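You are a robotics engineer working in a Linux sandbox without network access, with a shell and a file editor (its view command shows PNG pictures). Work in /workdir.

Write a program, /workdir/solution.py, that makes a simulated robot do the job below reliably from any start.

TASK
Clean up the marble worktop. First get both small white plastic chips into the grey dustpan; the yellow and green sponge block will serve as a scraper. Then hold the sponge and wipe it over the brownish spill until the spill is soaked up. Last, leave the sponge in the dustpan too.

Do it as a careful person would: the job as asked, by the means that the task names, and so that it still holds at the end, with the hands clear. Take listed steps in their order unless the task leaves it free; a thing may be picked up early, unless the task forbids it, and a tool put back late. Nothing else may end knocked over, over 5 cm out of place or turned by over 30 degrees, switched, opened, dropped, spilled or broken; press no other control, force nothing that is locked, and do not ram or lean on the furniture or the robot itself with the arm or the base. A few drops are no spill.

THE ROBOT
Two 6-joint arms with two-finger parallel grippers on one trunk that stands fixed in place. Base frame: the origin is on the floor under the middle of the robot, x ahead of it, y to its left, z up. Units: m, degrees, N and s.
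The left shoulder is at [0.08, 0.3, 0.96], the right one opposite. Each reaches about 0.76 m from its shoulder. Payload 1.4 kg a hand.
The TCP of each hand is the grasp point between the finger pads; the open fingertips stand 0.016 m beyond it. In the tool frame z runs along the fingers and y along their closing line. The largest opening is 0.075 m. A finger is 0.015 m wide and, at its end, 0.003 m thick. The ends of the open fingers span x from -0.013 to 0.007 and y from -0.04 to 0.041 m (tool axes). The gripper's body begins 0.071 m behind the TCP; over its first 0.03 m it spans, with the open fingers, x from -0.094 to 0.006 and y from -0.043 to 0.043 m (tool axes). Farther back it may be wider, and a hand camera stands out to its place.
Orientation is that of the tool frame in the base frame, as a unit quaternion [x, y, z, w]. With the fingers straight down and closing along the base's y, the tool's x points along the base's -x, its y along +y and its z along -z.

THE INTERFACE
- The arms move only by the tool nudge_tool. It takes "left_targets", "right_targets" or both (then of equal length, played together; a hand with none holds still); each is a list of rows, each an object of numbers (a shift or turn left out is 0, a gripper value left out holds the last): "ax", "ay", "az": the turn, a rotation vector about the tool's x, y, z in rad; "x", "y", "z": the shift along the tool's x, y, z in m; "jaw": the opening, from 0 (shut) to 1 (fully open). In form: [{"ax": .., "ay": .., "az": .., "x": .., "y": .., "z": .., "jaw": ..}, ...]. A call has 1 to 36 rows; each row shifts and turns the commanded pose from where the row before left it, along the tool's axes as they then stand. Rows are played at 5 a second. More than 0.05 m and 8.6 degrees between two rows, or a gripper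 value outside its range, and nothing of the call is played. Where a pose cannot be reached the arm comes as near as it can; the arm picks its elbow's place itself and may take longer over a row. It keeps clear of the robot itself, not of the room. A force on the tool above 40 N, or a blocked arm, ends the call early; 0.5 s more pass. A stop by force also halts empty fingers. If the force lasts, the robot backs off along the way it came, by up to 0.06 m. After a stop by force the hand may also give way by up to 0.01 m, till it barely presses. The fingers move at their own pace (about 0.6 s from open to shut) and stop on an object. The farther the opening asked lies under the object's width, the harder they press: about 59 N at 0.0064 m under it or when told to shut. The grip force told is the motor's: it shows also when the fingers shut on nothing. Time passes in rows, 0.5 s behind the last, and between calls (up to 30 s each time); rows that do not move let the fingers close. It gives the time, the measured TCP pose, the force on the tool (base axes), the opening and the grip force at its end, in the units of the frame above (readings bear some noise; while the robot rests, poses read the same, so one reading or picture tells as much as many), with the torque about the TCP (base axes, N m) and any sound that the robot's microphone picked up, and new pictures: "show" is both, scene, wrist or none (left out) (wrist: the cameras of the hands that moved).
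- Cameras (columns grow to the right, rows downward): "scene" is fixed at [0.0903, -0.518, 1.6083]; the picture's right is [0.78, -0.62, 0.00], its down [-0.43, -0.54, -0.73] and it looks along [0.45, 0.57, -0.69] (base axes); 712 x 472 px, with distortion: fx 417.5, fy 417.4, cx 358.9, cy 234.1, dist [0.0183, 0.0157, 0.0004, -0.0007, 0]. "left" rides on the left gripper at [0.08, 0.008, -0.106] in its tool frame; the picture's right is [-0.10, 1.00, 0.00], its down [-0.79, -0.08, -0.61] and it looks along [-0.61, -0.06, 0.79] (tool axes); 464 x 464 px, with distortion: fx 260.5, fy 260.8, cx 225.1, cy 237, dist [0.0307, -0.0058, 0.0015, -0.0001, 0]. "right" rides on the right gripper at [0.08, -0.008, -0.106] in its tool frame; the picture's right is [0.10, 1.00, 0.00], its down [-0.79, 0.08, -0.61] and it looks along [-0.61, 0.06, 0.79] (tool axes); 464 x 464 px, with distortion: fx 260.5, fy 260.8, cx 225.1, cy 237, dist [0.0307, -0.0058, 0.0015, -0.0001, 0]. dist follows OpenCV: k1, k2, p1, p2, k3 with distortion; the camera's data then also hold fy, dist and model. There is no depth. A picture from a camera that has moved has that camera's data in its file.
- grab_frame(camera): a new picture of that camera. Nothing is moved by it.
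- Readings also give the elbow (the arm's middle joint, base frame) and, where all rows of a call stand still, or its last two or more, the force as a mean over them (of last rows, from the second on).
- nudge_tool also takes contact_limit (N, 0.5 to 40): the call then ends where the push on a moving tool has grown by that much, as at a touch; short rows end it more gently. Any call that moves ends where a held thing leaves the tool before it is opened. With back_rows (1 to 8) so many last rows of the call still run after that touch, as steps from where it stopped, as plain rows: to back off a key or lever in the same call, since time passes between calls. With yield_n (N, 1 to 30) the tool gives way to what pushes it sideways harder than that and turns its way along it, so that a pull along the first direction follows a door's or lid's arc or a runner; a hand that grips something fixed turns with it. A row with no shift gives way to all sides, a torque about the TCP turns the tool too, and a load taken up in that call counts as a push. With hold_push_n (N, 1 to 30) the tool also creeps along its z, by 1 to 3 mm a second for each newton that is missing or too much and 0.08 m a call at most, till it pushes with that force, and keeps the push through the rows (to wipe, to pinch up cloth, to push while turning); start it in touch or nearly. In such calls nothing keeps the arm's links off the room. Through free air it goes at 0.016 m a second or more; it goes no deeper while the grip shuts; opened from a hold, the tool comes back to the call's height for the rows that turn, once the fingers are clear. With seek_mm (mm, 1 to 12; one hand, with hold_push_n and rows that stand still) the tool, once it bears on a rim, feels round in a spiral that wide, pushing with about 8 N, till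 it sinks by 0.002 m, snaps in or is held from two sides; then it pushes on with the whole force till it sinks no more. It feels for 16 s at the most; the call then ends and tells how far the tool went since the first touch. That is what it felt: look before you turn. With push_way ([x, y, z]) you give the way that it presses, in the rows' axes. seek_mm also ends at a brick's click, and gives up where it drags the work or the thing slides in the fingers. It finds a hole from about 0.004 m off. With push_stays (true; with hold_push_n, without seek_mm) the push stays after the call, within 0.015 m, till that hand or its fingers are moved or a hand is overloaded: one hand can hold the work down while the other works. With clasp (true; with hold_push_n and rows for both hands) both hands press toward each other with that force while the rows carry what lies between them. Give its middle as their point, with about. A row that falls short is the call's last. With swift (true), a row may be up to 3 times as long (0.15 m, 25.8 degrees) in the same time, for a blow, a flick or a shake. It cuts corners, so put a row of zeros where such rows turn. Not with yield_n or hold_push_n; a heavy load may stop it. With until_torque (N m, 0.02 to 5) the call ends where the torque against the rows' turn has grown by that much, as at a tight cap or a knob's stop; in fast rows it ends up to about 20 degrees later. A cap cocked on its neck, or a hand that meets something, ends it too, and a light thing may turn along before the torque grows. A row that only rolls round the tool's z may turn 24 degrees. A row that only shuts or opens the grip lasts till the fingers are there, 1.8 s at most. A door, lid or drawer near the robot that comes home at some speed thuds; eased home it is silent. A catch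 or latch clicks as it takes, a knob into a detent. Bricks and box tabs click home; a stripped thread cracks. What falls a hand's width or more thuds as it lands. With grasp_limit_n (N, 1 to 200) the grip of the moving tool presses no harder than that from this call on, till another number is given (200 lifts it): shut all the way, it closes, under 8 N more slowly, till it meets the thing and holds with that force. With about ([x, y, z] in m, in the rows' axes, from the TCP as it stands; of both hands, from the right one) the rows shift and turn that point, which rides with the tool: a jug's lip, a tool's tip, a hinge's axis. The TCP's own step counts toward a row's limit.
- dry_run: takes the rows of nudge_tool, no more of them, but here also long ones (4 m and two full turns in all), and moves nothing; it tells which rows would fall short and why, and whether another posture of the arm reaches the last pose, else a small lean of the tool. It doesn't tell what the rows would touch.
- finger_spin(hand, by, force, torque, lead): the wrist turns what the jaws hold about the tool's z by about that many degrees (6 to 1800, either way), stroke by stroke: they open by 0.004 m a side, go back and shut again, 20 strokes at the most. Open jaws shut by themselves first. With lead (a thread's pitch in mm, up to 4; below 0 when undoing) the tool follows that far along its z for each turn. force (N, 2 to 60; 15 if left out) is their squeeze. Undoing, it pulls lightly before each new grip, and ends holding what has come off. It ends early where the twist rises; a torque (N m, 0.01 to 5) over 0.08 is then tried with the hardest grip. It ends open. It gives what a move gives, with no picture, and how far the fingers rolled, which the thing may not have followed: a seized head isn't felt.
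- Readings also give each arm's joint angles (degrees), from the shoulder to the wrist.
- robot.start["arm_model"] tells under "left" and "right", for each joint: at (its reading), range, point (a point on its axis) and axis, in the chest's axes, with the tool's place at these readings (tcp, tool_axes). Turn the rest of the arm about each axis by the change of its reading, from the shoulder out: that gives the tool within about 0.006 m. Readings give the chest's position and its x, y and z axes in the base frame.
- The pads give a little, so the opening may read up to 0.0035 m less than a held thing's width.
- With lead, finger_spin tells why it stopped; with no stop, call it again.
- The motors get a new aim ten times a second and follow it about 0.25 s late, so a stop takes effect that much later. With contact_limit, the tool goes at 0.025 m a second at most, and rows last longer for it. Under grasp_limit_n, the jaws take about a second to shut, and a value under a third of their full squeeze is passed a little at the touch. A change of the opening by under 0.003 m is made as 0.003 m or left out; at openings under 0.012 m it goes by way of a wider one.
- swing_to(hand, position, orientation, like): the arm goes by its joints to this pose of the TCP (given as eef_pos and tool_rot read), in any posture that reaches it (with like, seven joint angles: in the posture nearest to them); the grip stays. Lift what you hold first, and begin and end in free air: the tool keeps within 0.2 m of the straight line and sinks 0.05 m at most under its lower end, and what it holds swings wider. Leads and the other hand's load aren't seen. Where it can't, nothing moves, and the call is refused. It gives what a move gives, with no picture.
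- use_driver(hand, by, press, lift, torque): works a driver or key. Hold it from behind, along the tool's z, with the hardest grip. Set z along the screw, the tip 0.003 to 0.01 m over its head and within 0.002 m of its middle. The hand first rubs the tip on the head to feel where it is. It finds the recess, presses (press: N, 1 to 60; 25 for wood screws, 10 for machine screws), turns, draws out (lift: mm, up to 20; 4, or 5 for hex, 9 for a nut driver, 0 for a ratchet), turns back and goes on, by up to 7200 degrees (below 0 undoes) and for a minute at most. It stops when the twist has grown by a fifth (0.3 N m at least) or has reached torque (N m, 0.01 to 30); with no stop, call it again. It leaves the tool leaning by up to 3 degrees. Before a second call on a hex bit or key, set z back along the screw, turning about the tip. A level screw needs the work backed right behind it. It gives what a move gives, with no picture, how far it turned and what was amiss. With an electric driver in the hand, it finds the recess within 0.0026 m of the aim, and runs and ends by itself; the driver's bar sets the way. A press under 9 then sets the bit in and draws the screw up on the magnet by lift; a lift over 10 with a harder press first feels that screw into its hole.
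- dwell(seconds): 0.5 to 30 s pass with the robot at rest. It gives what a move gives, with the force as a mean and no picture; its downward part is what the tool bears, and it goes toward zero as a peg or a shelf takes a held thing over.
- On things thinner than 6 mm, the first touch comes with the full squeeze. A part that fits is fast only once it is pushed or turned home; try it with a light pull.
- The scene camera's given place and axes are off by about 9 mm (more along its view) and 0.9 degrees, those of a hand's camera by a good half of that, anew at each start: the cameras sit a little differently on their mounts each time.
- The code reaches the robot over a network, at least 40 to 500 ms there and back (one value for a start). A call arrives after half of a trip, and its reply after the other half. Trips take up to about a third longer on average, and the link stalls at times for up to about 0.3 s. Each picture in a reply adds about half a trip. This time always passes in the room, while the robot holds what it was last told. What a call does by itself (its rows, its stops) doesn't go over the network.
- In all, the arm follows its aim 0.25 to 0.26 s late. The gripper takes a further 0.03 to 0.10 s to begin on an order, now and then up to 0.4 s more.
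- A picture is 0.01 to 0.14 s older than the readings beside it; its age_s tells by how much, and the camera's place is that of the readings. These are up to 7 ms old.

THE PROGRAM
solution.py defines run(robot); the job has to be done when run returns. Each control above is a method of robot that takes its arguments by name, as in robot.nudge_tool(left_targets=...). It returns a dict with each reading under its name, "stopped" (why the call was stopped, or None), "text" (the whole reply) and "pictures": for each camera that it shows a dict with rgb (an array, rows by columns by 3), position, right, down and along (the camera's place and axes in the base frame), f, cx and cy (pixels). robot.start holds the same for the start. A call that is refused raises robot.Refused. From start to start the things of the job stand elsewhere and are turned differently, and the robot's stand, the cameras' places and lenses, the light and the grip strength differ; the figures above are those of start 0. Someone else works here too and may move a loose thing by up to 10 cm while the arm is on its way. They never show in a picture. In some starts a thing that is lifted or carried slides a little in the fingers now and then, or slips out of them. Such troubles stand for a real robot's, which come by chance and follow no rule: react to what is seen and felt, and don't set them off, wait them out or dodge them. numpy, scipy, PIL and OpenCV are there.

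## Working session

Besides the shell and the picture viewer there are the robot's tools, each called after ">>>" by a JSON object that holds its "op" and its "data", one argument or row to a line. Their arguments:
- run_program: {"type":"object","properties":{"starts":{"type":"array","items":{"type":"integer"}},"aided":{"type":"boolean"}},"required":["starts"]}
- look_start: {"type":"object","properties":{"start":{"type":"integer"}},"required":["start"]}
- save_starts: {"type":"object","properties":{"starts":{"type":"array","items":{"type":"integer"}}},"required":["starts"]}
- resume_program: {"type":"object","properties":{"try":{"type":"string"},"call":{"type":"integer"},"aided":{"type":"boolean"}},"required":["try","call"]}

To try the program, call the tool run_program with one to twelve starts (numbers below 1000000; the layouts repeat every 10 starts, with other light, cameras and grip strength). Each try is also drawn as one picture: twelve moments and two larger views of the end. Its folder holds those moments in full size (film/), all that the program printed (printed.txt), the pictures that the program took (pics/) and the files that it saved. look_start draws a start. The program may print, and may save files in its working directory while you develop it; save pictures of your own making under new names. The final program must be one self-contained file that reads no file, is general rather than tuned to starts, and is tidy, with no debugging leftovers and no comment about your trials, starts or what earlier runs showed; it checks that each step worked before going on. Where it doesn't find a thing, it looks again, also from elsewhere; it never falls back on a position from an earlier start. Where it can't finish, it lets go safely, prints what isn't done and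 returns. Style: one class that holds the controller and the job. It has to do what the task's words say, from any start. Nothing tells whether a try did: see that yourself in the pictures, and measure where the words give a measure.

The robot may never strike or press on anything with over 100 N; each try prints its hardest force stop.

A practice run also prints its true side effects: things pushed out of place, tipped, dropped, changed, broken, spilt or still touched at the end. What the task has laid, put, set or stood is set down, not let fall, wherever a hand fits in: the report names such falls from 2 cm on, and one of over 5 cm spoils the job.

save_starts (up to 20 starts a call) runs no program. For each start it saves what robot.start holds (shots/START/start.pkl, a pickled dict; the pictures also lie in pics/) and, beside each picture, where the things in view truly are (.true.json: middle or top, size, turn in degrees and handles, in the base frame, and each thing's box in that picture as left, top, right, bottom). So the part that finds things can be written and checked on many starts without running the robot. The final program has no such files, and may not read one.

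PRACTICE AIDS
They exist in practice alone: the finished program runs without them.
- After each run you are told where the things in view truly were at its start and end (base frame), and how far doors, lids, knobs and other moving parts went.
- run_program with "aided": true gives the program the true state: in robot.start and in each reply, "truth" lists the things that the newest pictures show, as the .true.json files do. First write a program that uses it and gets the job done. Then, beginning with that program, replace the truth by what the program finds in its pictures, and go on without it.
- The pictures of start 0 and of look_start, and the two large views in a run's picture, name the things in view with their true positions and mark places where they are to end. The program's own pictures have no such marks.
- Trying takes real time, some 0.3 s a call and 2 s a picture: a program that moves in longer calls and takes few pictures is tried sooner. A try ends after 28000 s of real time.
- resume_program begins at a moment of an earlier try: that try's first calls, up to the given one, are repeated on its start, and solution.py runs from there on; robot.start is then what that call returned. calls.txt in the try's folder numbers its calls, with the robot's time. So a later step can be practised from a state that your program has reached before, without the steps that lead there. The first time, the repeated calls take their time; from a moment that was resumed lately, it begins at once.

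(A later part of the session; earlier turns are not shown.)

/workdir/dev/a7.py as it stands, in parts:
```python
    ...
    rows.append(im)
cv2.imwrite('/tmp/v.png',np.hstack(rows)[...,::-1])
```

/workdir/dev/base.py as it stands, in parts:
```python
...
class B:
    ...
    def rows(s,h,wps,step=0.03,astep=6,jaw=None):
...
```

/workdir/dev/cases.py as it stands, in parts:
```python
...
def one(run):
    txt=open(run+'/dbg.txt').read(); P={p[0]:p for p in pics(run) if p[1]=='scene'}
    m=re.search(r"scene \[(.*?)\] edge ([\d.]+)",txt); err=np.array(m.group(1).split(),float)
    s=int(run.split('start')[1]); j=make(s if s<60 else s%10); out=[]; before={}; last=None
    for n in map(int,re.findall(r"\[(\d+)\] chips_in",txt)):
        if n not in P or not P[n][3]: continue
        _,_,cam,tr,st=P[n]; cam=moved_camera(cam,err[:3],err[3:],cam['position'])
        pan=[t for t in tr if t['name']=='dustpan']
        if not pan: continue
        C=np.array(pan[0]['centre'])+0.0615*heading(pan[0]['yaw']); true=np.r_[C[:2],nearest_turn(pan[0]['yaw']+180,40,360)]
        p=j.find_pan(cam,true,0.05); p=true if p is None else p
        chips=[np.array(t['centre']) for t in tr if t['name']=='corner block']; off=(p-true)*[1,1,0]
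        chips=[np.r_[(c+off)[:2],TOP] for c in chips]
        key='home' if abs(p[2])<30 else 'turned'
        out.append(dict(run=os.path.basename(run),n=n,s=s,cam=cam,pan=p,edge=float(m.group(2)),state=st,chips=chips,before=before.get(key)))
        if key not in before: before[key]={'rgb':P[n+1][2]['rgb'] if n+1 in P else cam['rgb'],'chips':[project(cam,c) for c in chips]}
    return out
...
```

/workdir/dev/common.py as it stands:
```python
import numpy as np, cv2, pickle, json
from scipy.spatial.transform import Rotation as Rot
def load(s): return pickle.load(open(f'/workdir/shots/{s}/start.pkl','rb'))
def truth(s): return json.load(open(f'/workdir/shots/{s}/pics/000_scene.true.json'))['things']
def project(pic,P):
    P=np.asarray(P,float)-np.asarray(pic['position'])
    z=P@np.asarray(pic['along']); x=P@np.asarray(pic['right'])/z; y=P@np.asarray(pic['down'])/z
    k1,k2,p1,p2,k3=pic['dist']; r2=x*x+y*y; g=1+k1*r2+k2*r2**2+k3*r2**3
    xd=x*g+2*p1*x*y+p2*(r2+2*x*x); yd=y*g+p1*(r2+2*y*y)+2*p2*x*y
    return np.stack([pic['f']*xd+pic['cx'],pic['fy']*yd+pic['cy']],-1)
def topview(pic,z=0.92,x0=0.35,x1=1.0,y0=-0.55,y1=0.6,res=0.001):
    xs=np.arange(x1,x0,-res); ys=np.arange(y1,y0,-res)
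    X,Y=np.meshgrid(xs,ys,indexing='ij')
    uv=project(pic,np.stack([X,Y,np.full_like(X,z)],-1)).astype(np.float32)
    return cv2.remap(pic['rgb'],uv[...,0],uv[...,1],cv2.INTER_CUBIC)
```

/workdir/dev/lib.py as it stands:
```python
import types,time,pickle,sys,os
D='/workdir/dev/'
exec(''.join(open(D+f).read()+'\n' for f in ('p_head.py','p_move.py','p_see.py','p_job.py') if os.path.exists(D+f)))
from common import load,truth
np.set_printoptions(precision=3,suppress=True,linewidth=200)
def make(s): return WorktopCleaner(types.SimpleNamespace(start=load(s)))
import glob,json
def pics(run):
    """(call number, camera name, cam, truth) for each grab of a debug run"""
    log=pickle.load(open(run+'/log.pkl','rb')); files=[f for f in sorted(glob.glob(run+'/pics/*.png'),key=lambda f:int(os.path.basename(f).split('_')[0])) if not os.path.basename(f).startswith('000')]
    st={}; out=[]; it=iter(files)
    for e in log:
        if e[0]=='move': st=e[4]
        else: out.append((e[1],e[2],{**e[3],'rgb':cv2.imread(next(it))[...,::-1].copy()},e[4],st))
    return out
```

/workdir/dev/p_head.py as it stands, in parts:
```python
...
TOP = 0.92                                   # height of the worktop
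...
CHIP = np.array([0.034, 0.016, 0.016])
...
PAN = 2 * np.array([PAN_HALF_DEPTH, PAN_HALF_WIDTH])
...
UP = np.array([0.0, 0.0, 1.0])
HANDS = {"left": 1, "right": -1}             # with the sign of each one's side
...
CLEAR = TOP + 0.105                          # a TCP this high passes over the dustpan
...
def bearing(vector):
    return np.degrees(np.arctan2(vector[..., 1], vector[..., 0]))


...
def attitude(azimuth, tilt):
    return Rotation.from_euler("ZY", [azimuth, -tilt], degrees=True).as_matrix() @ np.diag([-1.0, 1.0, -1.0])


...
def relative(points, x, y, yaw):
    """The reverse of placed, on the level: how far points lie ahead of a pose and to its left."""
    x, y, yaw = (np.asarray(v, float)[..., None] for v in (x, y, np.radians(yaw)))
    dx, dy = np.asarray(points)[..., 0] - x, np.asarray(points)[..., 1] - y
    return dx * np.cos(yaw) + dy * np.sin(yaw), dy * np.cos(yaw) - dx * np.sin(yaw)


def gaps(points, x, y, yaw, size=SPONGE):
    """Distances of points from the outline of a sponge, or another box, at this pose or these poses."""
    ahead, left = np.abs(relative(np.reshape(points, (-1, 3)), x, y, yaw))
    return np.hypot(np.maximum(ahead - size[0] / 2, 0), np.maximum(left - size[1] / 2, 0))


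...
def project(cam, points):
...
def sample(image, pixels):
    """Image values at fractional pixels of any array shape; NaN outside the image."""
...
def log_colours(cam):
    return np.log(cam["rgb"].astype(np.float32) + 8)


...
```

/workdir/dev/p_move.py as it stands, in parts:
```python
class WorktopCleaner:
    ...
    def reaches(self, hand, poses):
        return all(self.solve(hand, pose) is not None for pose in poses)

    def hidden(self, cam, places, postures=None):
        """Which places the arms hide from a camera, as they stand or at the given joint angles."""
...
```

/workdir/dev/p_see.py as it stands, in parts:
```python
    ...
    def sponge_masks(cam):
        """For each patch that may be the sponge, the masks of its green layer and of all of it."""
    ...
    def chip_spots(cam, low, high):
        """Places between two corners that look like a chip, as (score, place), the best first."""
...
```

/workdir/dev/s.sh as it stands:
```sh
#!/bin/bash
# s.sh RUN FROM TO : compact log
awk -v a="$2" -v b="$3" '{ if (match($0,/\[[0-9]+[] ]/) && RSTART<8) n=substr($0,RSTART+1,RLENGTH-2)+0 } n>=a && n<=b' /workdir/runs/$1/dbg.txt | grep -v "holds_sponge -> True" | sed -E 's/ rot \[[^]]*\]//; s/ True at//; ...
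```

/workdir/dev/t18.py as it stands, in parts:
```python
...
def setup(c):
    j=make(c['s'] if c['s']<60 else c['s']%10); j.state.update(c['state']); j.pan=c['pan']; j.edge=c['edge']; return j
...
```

```bash
cd /workdir/dev && sed -i 's/txt); err=np/txt)\n    if not m: return []\n    err=np/' cases.py && python3 cases.py 013 015 016 && python3 t18.py
```

```text
140
T 125 score pct [0.28  0.292 0.46  0.49  0.5   0.5   0.5  ] bright [-0.13 -0.04 -0.01  0.    0.    0.    0.  ]
dup 28 score pct [0.16  0.17  0.258 0.285 0.302 0.359 0.43 ] bright [-0.32  -0.13  -0.073 -0.05  -0.02  -0.004  0.01 ]
F 358 score pct [0.13 0.14 0.16 0.18 0.22 0.28 0.29] bright [-0.66  -0.561 -0.458 -0.26  -0.2   -0.1    0.02 ]
T 0.28 0.0 0.015 0.026 016_start18 170
T 0.28 -0.04 -0.027 0.052 016_start19 188
T 0.28 0.0 -0.007 0.067 016_start19 283
T 0.29 -0.01 -0.005 0.031 015_start5 190
T 0.29 -0.06 0.024 0.026 015_start8 250
T 0.29 0.0 0.017 0.028 016_start18 194
T 0.29 -0.03 0.004 0.024 016_start18 266
T 0.3 0.0 -0.008 0.038 015_start5 261
T 0.3 -0.0 0.019 0.025 015_start8 165
T 0.3 -0.0 -0.005 0.066 016_start19 210
T 0.35 0.0 -0.0 0.025 016_start15 447
T 0.35 0.0 -0.001 0.024 016_start15 497
F 0.29 -0.46 0.072 -0.062 016_start15 309
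F 0.29 -0.19 -0.102 0.075 016_start17 272
F 0.29 -0.51 0.071 0.032 016_start17 272
F 0.29 -0.18 -0.101 0.074 016_start17 403
F 0.29 -0.22 -0.101 0.012 016_start17 403
F 0.29 -0.17 -0.102 0.096 016_start17 403
F 0.28 -0.27 -0.121 -0.062 015_start9 243
F 0.28 -0.14 -0.108 0.087 016_start11 39
F 0.28 -0.11 -0.102 0.1 016_start17 30
F 0.28 -0.43 0.071 0.031 016_start17 30
F 0.28 -0.12 -0.102 0.079 016_start17 30
F 0.28 -0.12 -0.102 0.064 016_start17 30
F 0.28 -0.23 -0.101 0.001 016_start17 272
F 0.28 -0.19 -0.101 0.032 016_start17 272
F 0.28 -0.18 -0.101 0.05 016_start17 272
F 0.28 -0.22 -0.101 0.014 016_start17 272
F 0.28 -0.18 -0.101 0.047 016_start17 403
F 0.28 -0.54 0.071 0.045 016_start17 403
F 0.28 -0.51 0.079 -0.066 016_start29 91
F 0.28 -0.47 0.08 -0.053 016_start29 91
F 0.28 -0.49 0.079 -0.066 016_start29 140
F 0.28 -0.45 0.08 -0.053 016_start29 140
```

```bash
cd /workdir/dev && cat >> t18.py <<'E'
    print()
    C={(c['run'],c['n']):c for c in pickle.load(open('cases.pkl','rb'))}
    for x in sorted([x for x in R if x[0]=='F' and x[3]<0.09 and x[2]>-0.2 and abs(C[x[5],x[6]]['pan'][2])>30],key=lambda x:-x[1])[:22]: print('turned',*x)
    for x in sorted([x for x in R if x[0]=='F' and -0.08<x[3]<0.09 and x[2]>-0.25],key=lambda x:-x[1])[:10]: print('inner',*x)
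    for x in sorted([x for x in R if x[0]=='T'],key=lambda x:x[2])[:6]: print('dim',*x)
    for x in sorted([x for x in R if x[0]=='T'],key=lambda x:x[3])[:8]: print('front',*x)
E
python3 t18.py | sed -n '38,200p'
```

```text
turned F 0.17 -0.18 -0.108 0.032 016_start29 140
turned F 0.16 -0.14 -0.104 0.066 016_start17 144
turned F 0.15 -0.13 -0.104 0.066 016_start17 90
turned F 0.15 -0.19 -0.11 0.031 016_start29 91
turned F 0.14 -0.15 -0.114 0.103 016_start13 92
turned F 0.14 -0.14 -0.111 0.103 016_start13 145
dim T 0.42 -0.13 0.068 0.075 016_start14 268
dim T 0.45 -0.09 0.08 0.073 016_start14 194
dim T 0.42 -0.07 -0.099 0.023 013_start9 187
dim T 0.48 -0.06 -0.025 -0.021 013_start6 269
dim T 0.29 -0.06 0.024 0.026 015_start8 250
dim T 0.48 -0.04 0.009 0.035 016_start10 309
front T 0.42 -0.07 -0.099 0.023 013_start9 187
front T 0.5 -0.04 -0.074 0.102 016_start18 170
front T 0.48 0.0 -0.051 0.101 015_start8 165
front T 0.5 0.0 -0.044 0.099 015_start8 250
front T 0.45 -0.01 -0.041 0.015 013_start6 393
front T 0.45 0.0 -0.036 0.095 016_start18 266
front T 0.5 0.0 -0.033 -0.02 013_start6 393
front T 0.5 0.0 -0.033 -0.019 013_start9 187
```

```bash
cd /workdir/dev && cat > t19.py <<'E'
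import sys; sys.path.insert(0,'/workdir/dev')
from t18 import *
def one(c):
    j=setup(c); cam=c['cam']; out=[]
    g=log_colours(cam).min(2)
    lo,hi=(j.edge-0.04,-0.55),(j.edge+0.27,j.pan[1]+0.09)
    sp=j.chip_spots(cam,lo,hi)
    grid=np.stack(np.meshgrid(*[np.arange(a-.025,b+.025,.004) for a,b in zip(lo,hi)],[TOP],indexing='ij'),-1)[:,:,0]
    med=np.nanmedian(sample(g,project(cam,grid)))
    def br(p): return np.sort(sample(g,project(cam,p+CHIP[2]*UP+np.array([(a,b,0) for a in range(-6,7,3) for b in range(-6,7,3)])/1000)))[-10:].mean()
    for s,p in sp:
        if s<0.1 or p[0]<j.edge+0.008 or j.hidden(cam,p): continue
        d=min([norm(p-t) for t in c['chips']]+[1]); a,l=np.ravel(relative(p,*j.pan)); near=bool(gaps(p,*j.pan,PAN)<0.02)
        if gaps(p,*j.pan,PAN)<0.035 and a>0.09: continue
        out.append(('T' if d<0.012 else 'dup' if d<0.032 else 'F','open' if not near else 'lip' if a<-0.08 else 'inner',round(float(s),2),round(float(br(p)-med),2),p[:2].round(3),c['run'],c['n']))
    return out
if __name__=='__main__':
    with Pool(8) as p: R=sum(p.map(one,pickle.load(open('cases.pkl','rb'))),[])
    for z in ('open','lip','inner'):
      for k in ('T','dup','F'):
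        r=[x for x in R if x[0]==k and x[1]==z]
        if r: print(z,k,len(r),'score',np.percentile([x[2] for x in r],[0,5,25,50,75,95,100]),'bright',np.percentile([x[3] for x in r],[0,5,25,50,75,95,100]))
E
python3 t19.py
```

```text
open T 146 score [0.19 0.37 0.47 0.49 0.5  0.5  0.51] bright [0.32  0.39  0.43  0.48  0.51  0.568 0.64 ]
open dup 3 score [0.15  0.161 0.205 0.26  0.355 0.431 0.45 ] bright [0.44  0.446 0.47  0.5   0.52  0.536 0.54 ]
open F 33 score [0.1   0.106 0.11  0.12  0.12  0.14  0.15 ] bright [-0.2   -0.184 -0.15  -0.08   0.09   0.318  0.33 ]
lip T 1 score [0.39 0.39 0.39 0.39 0.39 0.39 0.39] bright [0.51 0.51 0.51 0.51 0.51 0.51 0.51]
lip dup 1 score [0.28 0.28 0.28 0.28 0.28 0.28 0.28] bright [0.45 0.45 0.45 0.45 0.45 0.45 0.45]
lip F 142 score [0.1  0.11 0.15 0.18 0.22 0.28 0.29] bright [0.12 0.24 0.32 0.36 0.39 0.45 0.52]
inner T 120 score [0.28 0.29 0.46 0.49 0.5  0.5  0.5 ] bright [0.43  0.499 0.54  0.565 0.59  0.62  0.67 ]
inner dup 27 score [0.16  0.17  0.255 0.28  0.305 0.361 0.43 ] bright [0.35  0.466 0.505 0.53  0.565 0.629 0.66 ]
inner F 206 score [0.1   0.11  0.13  0.16  0.207 0.268 0.29 ] bright [-0.13 -0.06  0.01  0.05  0.11  0.16  0.2 ]
```

```bash
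cd /workdir/dev && grep -n "holds_sponge\|jaws -> 0.0[23]" ../runs/016_start11/dbg.txt | cut -c1-60 | tr '\n' ';'; echo; ./s.sh 016_start11 183 197 | cut -c1-140; cat > a8.py <<'E'
# a8.py RUN call... : pictures of these calls side by side (scene cropped)
import sys; sys.path.insert(0,'/workdir/dev')
from lib import *
run=sys.argv[1]; P={p[0]:p for p in pics('/workdir/runs/'+run)}; rows=[]
for n in map(int,sys.argv[2:]):
    cam=P[n][2]; im=cam['rgb']
    if P[n][1]=='scene':
        c=project(cam,[0.55,-0.05,TOP]).astype(int); x0,y0=max(c[0]-90,0),max(c[1]-90,0); im=im[y0:y0+180,x0:x0+180]
    im=cv2.resize(im,(340,340),interpolation=cv2.INTER_CUBIC); cv2.putText(im,str(n),(5,15),0,0.5,(255,0,0),1); rows.append(im)
while len(rows)%4 and len(rows)>4: rows.append(rows[0]*0)
cv2.imwrite('/tmp/v.png',np.vstack([np.hstack(rows[i:i+4]) for i in range(0,len(rows),4)])[...,::-1])
E
rm -f /tmp/v.png; python3 a8.py 016_start11 $(grep -o "\[[0-9]*\] holds_sponge" ../runs/016_start11/dbg.txt | tr -dc '0-9\n' | tail -6 | head -4) 214 219 227
```

```text
53:   [49] jaws -> 0.0353  ;56:   [51] holds_sponge -> True 1.00 ;60: [54] holds_sponge -> True 0.99 ;136:   [111] jaws -> 0.0331  ;139:   [113] holds_sponge -> True 1.00 ;144: [117] holds_sponge -> True 0.98 ;177:  [145] jaws -> 0.0256  ;180:  [147] holds_sponge -> True 1.00 ;185: [150] holds_sponge -> True 0.99 ;197: [158] holds_sponge -> True 0.97 ;211: [171] holds_sponge -> True 0.92 ;220:  [178] holds_sponge -> True 0.92 ;234: [186] holds_sponge -> True 0.93 ;247: [198] holds_sponge -> True 0.82 ;256:  [205] holds_sponge -> True 0.90 ;267: [209] holds_sponge -> True 0.91 ;
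 [183] l press [0.563 0.068 0.932] F [6.5, -3.6, 4.7] w 0.0083
 [184] r [0.499 -0.423 0.984] err [1. -0. 1.] F [3.6, -1.3, 1.5] w 0.0256
 [185] r [0.498 -0.422 0.98] err [-1. 1. -0.] F [5.6, -1.1, 3.2] w 0.0256
 T sponge [0.495, -0.417, 0.985] 1.022
 [187] r [0.499 -0.423 0.96] err [0. 0. 4.] F [3.7, -1.2, 1.4] w 0.0256
 [188] r [0.498 -0.423 0.959] err [0. -0. 3.] F [-2.0, 0.0, 1.0] w 0.0256
 [189] r press [0.501 -0.424 0.947] F [-0.1, 0.3, 3.9] w 0.0257
 [190] r [0.545 -0.374 0.943] err [3. -20. -3.] F [-1.4, -2.2, 5.9] w 0.0257
 [191] r [0.565 -0.301 0.943] err [6. 0. -1.] F [-6.2, -3.5, 3.9] w 0.0257
 [192] r [0.565 -0.243 0.941] err [2. 2. -1.] F [-5.2, -4.9, 5.0] w 0.0257
 [193] r [0.561 -0.2 0.941] err [1. 2. -0.] F [-4.1, -4.2, 4.4] w 0.0257
 [194] r [0.587 -0.151 0.94] err [-10. -1. -2.] F [-7.1, -6.1, 5.5] w 0.0257
 [195] r [0.58 -0.035 0.946] err [3. 7. 7.] F [-5.1, -6.5, 4.8] w 0.0257
 [196] r False at [0.572 -0.038 0.952] err [-11. 16. -29.] F [-11.9, -6.1, -3.1] w 0.0256
 [197] r [0.565 -0.04 0.979] err [-7. -2. -12.] F [-5.5, -2.8, -3.0] w 0.0256
 T sponge [0.557, -0.051, 0.98] 1.021
```

View /tmp/v.png

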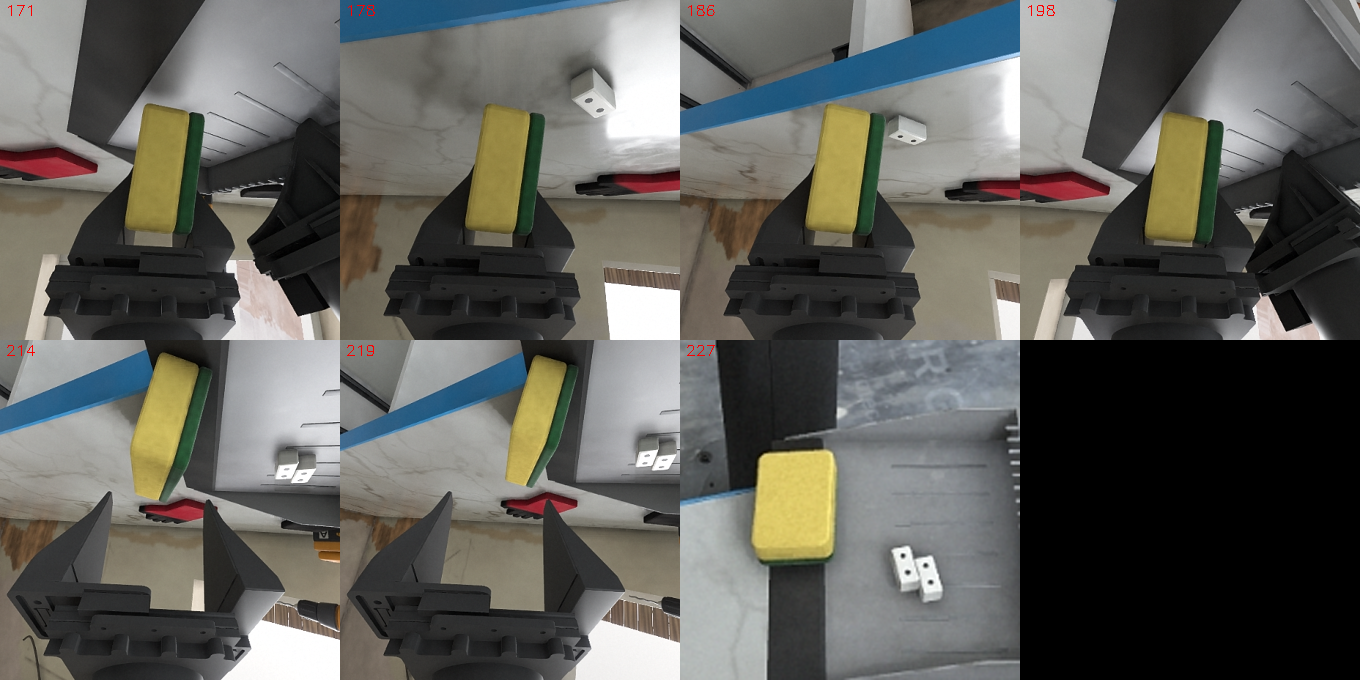

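```bash
cd /workdir/dev && ./s.sh 016_start11 131 147 | cut -c1-170; cat > t20.py <<'E'
import sys,re; sys.path.insert(0,'/workdir/dev')
from lib import *
for run in sorted(glob.glob('/workdir/runs/01[56]_start*')):
    L=open(run+'/dbg.txt').read().split('\n'); o=[]
    for i,l in enumerate(L):
        m=re.search(r'jaws -> (0\.0[2-6]\d*)',l)
        if m and 'grip_sponge' in ''.join(L[i-14:i]):
            z=re.search(r'([lr]) \w+ at \[\s*(\S+)\s+(\S+)\s+([\d.]+)',L[i-1]); 
            tr=next((x for x in L[i:i+5] if 'TRUE sponge' in x),'')
            t=re.search(r'\] (\S+) (\S+) ([\d.]+)$',tr)
            if z: o.append(f"{z.group(1)}{float(z.group(4))*1000-920:.0f}/w{float(m.group(1))*1000:.0f}")
    print(os.path.basename(run),*o)
E
python3 t20.py; rm -f /tmp/v.png; python3 a8.py 016_start11 113 142 147 150
```

```text
 [131] r [0.493 -0.113 1.019] err [2. 2. -6.] F [7.0, 4.7, 4.2] w 0.0748
 [132] r [0.163 -0.526 1.028] err [-2. 1. 3.] F [1.7, -2.7, 4.1] w 0.0748
 [133] sponge_in -> {at=[0.529 -0.11 0.92], yaw=-30.19, lean=[0. 0.], standing=False, whole=True, misfit=0.007515, doubt=0.007073} 
 [134] find_edge -> [0.005 0.499] 
[135] find_pan -> [0.585 -0.006 76.75] 0.47 
[136 207s] take_sponge right ((42, 0.012), (45, 0.012), (45, 0.026), (45, 0.037))
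 [137] r [0.52 -0.098 1.027] err [-1. -0. 2.] F [7.1, 4.8, 4.1] w 0.0748
 [138] r [0.522 -0.097 0.995] err [1. 1. -5.] F [10.4, 8.0, 4.1] w 0.0748
 [139] r [0.52 -0.099 0.994] err [-1. -1. -1.] F [5.4, 4.7, 1.6] w 0.0748
 [140] sight_sponge -> {at=[0.53 -0.107 0.92], yaw=-31.61, lean=[-0.01 0.004], standing=False, whole=True, misfit=0.002275, doubt=0.002322} 
 [140 215s] grip_sponge right -31.61 (42, 0.012)
 [141] r [0.52 -0.1 0.972] err [1. 0. 1.] F [9.2, 8.0, 3.3] w 0.0748
 T sponge [0.532, -0.108, 0.94] 0.959
 [142] sight_sponge -> {at=[0.532 -0.105 0.919], yaw=-31.8, lean=[0.002 -0.019], standing=False, whole=True, misfit=0.004147, doubt=0.004796} 
 [143] r [0.523 -0.097 0.949] err [2. 2. 5.] F [0.6, 0.5, 0.1] w 0.0748
 [144] r [0.521 -0.098 0.948] err [-0. 0. 4.] F [2.8, 2.1, 1.7] w 0.0748
 [145] jaws -> 0.0256 
 [146] r [0.519 -0.101 0.983] err [-1. -1. 2.] F [-5.6, -4.9, -3.1] w 0.0256
 T sponge [0.518, -0.108, 0.993] 1.027
[147 225s] lookout right <(12, 3)>
015_start1 l22/w37 l27/w35 r25/w35 l23/w37 l26/w39
015_start3 l26/w35 l25/w37 r23/w37 l23/w38 l26/w37
015_start4 l24/w39 l24/w39 r22/w39 l18/w41 l25/w39 l19/w41 l26/w39 l16/w41 l25/w37
015_start5 l23/w37 l24/w40 r22/w39 l15/w41 l26/w37
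015_start8 l24/w39 l25/w39 r26/w35 l18/w39 l23/w40
015_start9 l25/w40 l24/w39 r23/w39 l20/w32 l26/w37
016_start10 l26/w34 l24/w40 r26/w40 l21/w38 l24/w38 l16/w42 l23/w40
016_start11 l26/w35 l29/w33 r28/w26
016_start12 l26/w34 l22/w39 r25/w39 l20/w35 l25/w38
016_start13 l25/w35 l23/w40 r25/w36 l22/w36 l26/w38
016_start14 l26/w32 l25/w37 r26/w37 l19/w39 l26/w36
016_start15 l22/w41 l25/w39 r28/w35 l21/w32 l25/w37 l21/w36 l25/w38 r26/w36 l19/w37 l26/w36
016_start16 l20/w40 l23/w40 r27/w30 l26/w36 l27/w37
016_start17 l23/w38 l27/w36 r22/w40 l22/w35 l24/w38 l19/w38 l24/w41 l21/w38 l28/w33
016_start18 l24/w39 l26/w37 r24/w40 l18/w42 l25/w39
016_start19 l25/w38 l23/w40 r17/w44 l27/w30 l22/w39
016_start21 l26/w37 l24/w42 r26/w30 l24/w34 l26/w39
016_start29 l24/w39 l24/w41 r24/w38 l23/w37 l24/w42
```

View /tmp/v.png

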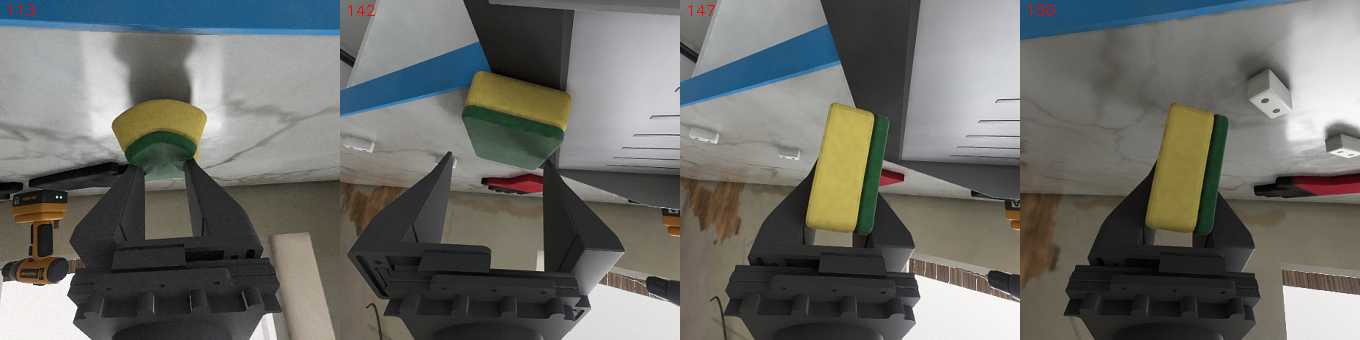

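```bash
cd /workdir/dev && ./s.sh 016_start19 128 160 | cut -c1-140; cat > t21.py <<'E'
import sys,re; sys.path.insert(0,'/workdir/dev')
from lib import *
from multiprocessing import Pool
def one(run):
    P={p[0]:p for p in pics(run)}; o=[]; txt=open(run+'/dbg.txt').read()
    for n in map(int,re.findall(r"\[(\d+)\] holds_sponge -> True 1.00",txt)):
        if n not in P: continue
        for g,w in WorktopCleaner.sponge_masks(P[n][2]):
            d=np.argwhere(g).mean(0)-np.argwhere(w&~g).mean(0); o.append(f"{P[n][1][0]}{np.degrees(np.arctan2(d[1],d[0])):.0f}/{P[n][4][P[n][1]+'_width']*1000:.0f}"); break
    return os.path.basename(run)+' '+' '.join(o)
with Pool(8) as p: print('\n'.join(p.map(one,sorted(glob.glob('/workdir/runs/01[56]_start*')))))
for s in (0,1):
  j=make(s)
  for hand in HANDS:
    for z in (0.06,0.04):
      print(s,hand,z,[[t for t in (25,35,45,55) if j.reaches(hand,[(np.array([.432+.05*s,y*HANDS[hand],CLEAR+z]),attitude(bearing(np.array([.372,(y-.3)*HANDS[hand],0]))/2,t))])][:1] for y in (0,.05,.1,.22,.3,.4,.55)])
E
python3 t21.py
```

```text
 [128] r [0.472 -0.131 0.968] err [-2. -3. -1.] F [-5.9, -5.0, -3.3] w 0.0747
 [129] sight_sponge -> {at=[0.484 -0.129 0.918], yaw=-15.32, lean=[0.001 -0.008], standing=False, whole=True, misfit=0.004159, doubt=0.00434
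 [130] r [0.472 -0.128 0.967] err [-1. -2. -2.] F [-3.2, -3.9, -1.7] w 0.0747
 T sponge [0.48, -0.125, 0.938] 0.957
 [131] sight_sponge -> {at=[0.484 -0.129 0.918], yaw=-15.29, lean=[-0. -0.008], standing=False, whole=True, misfit=0.003899, doubt=0.004076}
 [132] r [0.477 -0.124 0.95] err [4. 2. 8.] F [1.6, 1.2, 2.4] w 0.0747
 [133] r [0.473 -0.126 0.937] err [0. 0. -5.] F [1.9, 0.9, 2.5] w 0.0747
 [134] jaws -> 0.0439 
 [135] r [0.471 -0.128 0.959] err [-2. -2. -13.] F [-0.3, -0.3, -3.3] w 0.0412
 T sponge [0.477, -0.128, 0.958] 0.978
[136 234s] lookout right <(12, 3)>
 [137] r [0.473 -0.127 1.022] err [1. 1. 7.] F [-2.6, -2.5, -3.3] w 0.0412
 [138] r [0.496 -0.521 1.017] err [-3. 4. 2.] F [-5.3, 2.6, -2.7] w 0.0412
 [139] r [0.504 -0.527 0.986] err [4. -2. 6.] F [0.7, 0.1, 2.4] w 0.0412
 T sponge [0.51, -0.533, 0.988] 1.007
[141] find_pan -> [0.545 -0.017 90.5] 0.70 
[141] chips_in -> ([0.6 -0.225 0.92]) 
[141 241s] scrape_once [0.6 -0.225 0.92] <(23, 3)>
 [141 241s] hold_pan
 [142] jaws -> 0.0078 
 [143] l [0.509 0.07 1.031] err [1. 3. 6.] F [-8.3, 5.6, -5.7] w 0.0078
 [144] l [0.535 0.052 0.95] err [1. -1. 2.] F [1.6, -0.9, 3.2] w 0.0078
 [145] l press [0.535 0.051 0.931] F [5.3, -2.5, 6.6] w 0.0078
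 [146] r [0.629 -0.292 0.973] err [-2. -1. -1.] F [-11.1, 1.7, -4.2] w 0.0412
 [147] r [0.631 -0.29 0.97] err [-0. 0. -1.] F [-8.6, 1.6, -2.5] w 0.0412
 T sponge [0.636, -0.286, 0.973] 0.992
 [149] r [0.635 -0.29 0.947] err [4. 0. 0.] F [1.9, 0.2, 0.9] w 0.0412
 [150] r press [0.637 -0.29 0.945] F [7.8, -1.5, 3.9] w 0.0414
 [151] r [0.592 -0.244 0.946] err [8. -3. 1.] F [10.1, -0.4, 4.3] w 0.0412
 [152] r [0.562 -0.211 0.943] err [3. 1. -2.] F [4.7, 0.1, 3.5] w 0.0414
 [153] r [0.594 -0.153 0.943] err [-2. -1. 0.] F [-10.3, -3.6, 3.7] w 0.0414
 !! 154 stopped in row 6 (right hand): the force on the tool passed its limit at 40 N (the readings are from after the stop); the commanded 
 [154] r False at [0.589 -0.112 0.938] err [15. -60. -6.] F [3.4, 0.9, 1.8] w 0.0412
 [155] r [0.589 -0.132 0.957] err [-4. -1. -16.] F [1.2, 1.1, -2.6] w 0.0412
 [156] r [0.589 -0.132 0.988] err [0. 0. 6.] F [-2.7, -0.6, -3.8] w 0.0412
 T sponge [0.597, -0.128, 0.989] 1.009
 [158] l [0.525 0.058 1.027] err [2. 0. 2.] F [-0.8, 1.0, -1.3] w 0.0078
 [159] l [0.164 0.53 1.029] err [-2. 3. 4.] F [2.6, 0.4, 1.2] w 0.0078
 [160] jaws -> 0.0745 
 [160 286s] lookout right <(6, 3)>
015_start1 l8/37 l2/33 r-13/33 l1/37 l3/36
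015_start3 l3/33 l-0/34 r-2/34 l1/35 l2/33
015_start4 l2/37 l1/36 r-9/36 l2/40 l2/38 l2/38 l1/36 l1/39 l3/36
015_start5 l-3/34 l2/37 r-8/36 l-2/39 l1/33
015_start8 l4/36 l3/36 r-6/34 l3/38 l2/38
015_start9 l3/37 l2/34 r-9/36 l-5/32 l2/34
016_start10 l-2/32 l4/36 r-6/36 l2/38 l3/35 l2/40 l3/36
016_start11 l5/34 l2/31 r80/26
016_start12 l2/32 l-1/38 r-2/35 l0/35 l-0/35
016_start13 l2/35 l-3/34 r-2/33 l-0/33 l0/33
016_start14 l0/31 l1/34 r-8/34 l1/37 l1/33
016_start15 l-3/37 l2/35 r-7/33 l-1/31 l1/33 l-1/35 l1/35 r-8/33 l-1/35 l2/33
016_start16 l-2/37 l2/37 r-3/29 l3/33 l1/34
016_start17 l4/37 l3/33 r-1/38 l2/35 l4/36 l4/35 l4/43 l2/38 l2/30
016_start18 l3/36 l0/33 r-2/36 l4/42 l3/36
016_start19 l2/35 l1/37 r-7/41 l4/27 l1/39
016_start21 l4/35 l2/39 r-11/28 l-10/32 l3/36
016_start29 l2/36 l-0/38 r-6/36 l-2/35 l1/39
0 left 0.06 [[35], [35], [35], [25], [25], [25], [35]]
0 left 0.04 [[35], [35], [25], [25], [25], [25], [35]]
0 right 0.06 [[35], [35], [35], [25], [25], [25], [35]]
0 right 0.04 [[35], [35], [25], [25], [25], [25], [35]]
1 left 0.06 [[45], [45], [35], [35], [35], [35], [45]]
1 left 0.04 [[45], [35], [35], [25], [25], [25], [35]]
1 right 0.06 [[45], [45], [35], [35], [35], [35], [45]]
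1 right 0.04 [[45], [35], [35], [25], [25], [25], [35]]
```

```bash
cd /workdir/dev && cat > t22.py <<'E'
from lib import *
R=[]
for run in glob.glob('/workdir/runs/01[56]_start*'):
    last={}; prev={}
    for e in pickle.load(open(run+'/log.pkl','rb')):
        if e[0]!='move': continue
        _,n,h,k,o=e; rows=k[h+'_targets']
        if h in last and len(k)==1:
            rot=Rotation.from_quat(last[h][h+'_tool_rot']).as_matrix(); cmd=rot@np.array([[r.get(a,0) for a in 'xyz'] for r in rows]).sum(0)
            act=np.array(o[h+'_eef_pos'])-last[h][h+'_eef_pos']
            if 0.003<abs(cmd[2])<0.016 and norm(cmd)<0.02 and h in prev: R.append((cmd[2],act[2],prev[h]))
            prev[h]=cmd[2]
        last[h]=o
R=np.array(R)*1000
for name,m in (('same dir',R[:,0]*R[:,2]>0),('reverse',R[:,0]*R[:,2]<0)):
  for sg in (-1,1):
    for lo,hi in ((3,5),(5,8),(8,16)):
        r=R[m&(sg*R[:,0]>lo)&(sg*R[:,0]<hi)]
        if len(r): print(name,sg,lo,hi,len(r),'ratio',np.percentile(r[:,1]/r[:,0],[10,25,50,75,90]).round(2))
E
python3 t22.py
```

```text
same dir -1 3 5 88 ratio [0.17 0.48 0.97 1.52 2.19]
same dir -1 5 8 112 ratio [0.28 0.63 1.   1.39 1.85]
same dir -1 8 16 351 ratio [0.51 0.66 0.92 1.18 1.4 ]
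same dir 1 3 5 30 ratio [-0.13  0.11  0.3   0.63  1.02]
same dir 1 5 8 24 ratio [0.12 0.25 0.54 1.   1.12]
same dir 1 8 16 148 ratio [0.3  0.47 0.81 1.03 1.17]
reverse -1 3 5 18 ratio [-0.07  0.18  0.63  0.92  1.1 ]
reverse -1 5 8 25 ratio [0.12 0.35 0.87 1.06 1.69]
reverse -1 8 16 116 ratio [0.35 0.52 0.79 0.99 1.28]
reverse 1 3 5 36 ratio [-0.46 -0.06  0.22  0.77  1.22]
reverse 1 5 8 53 ratio [0.01 0.24 0.65 1.1  1.45]
reverse 1 8 16 23 ratio [0.29 0.42 0.58 0.97 1.16]
```

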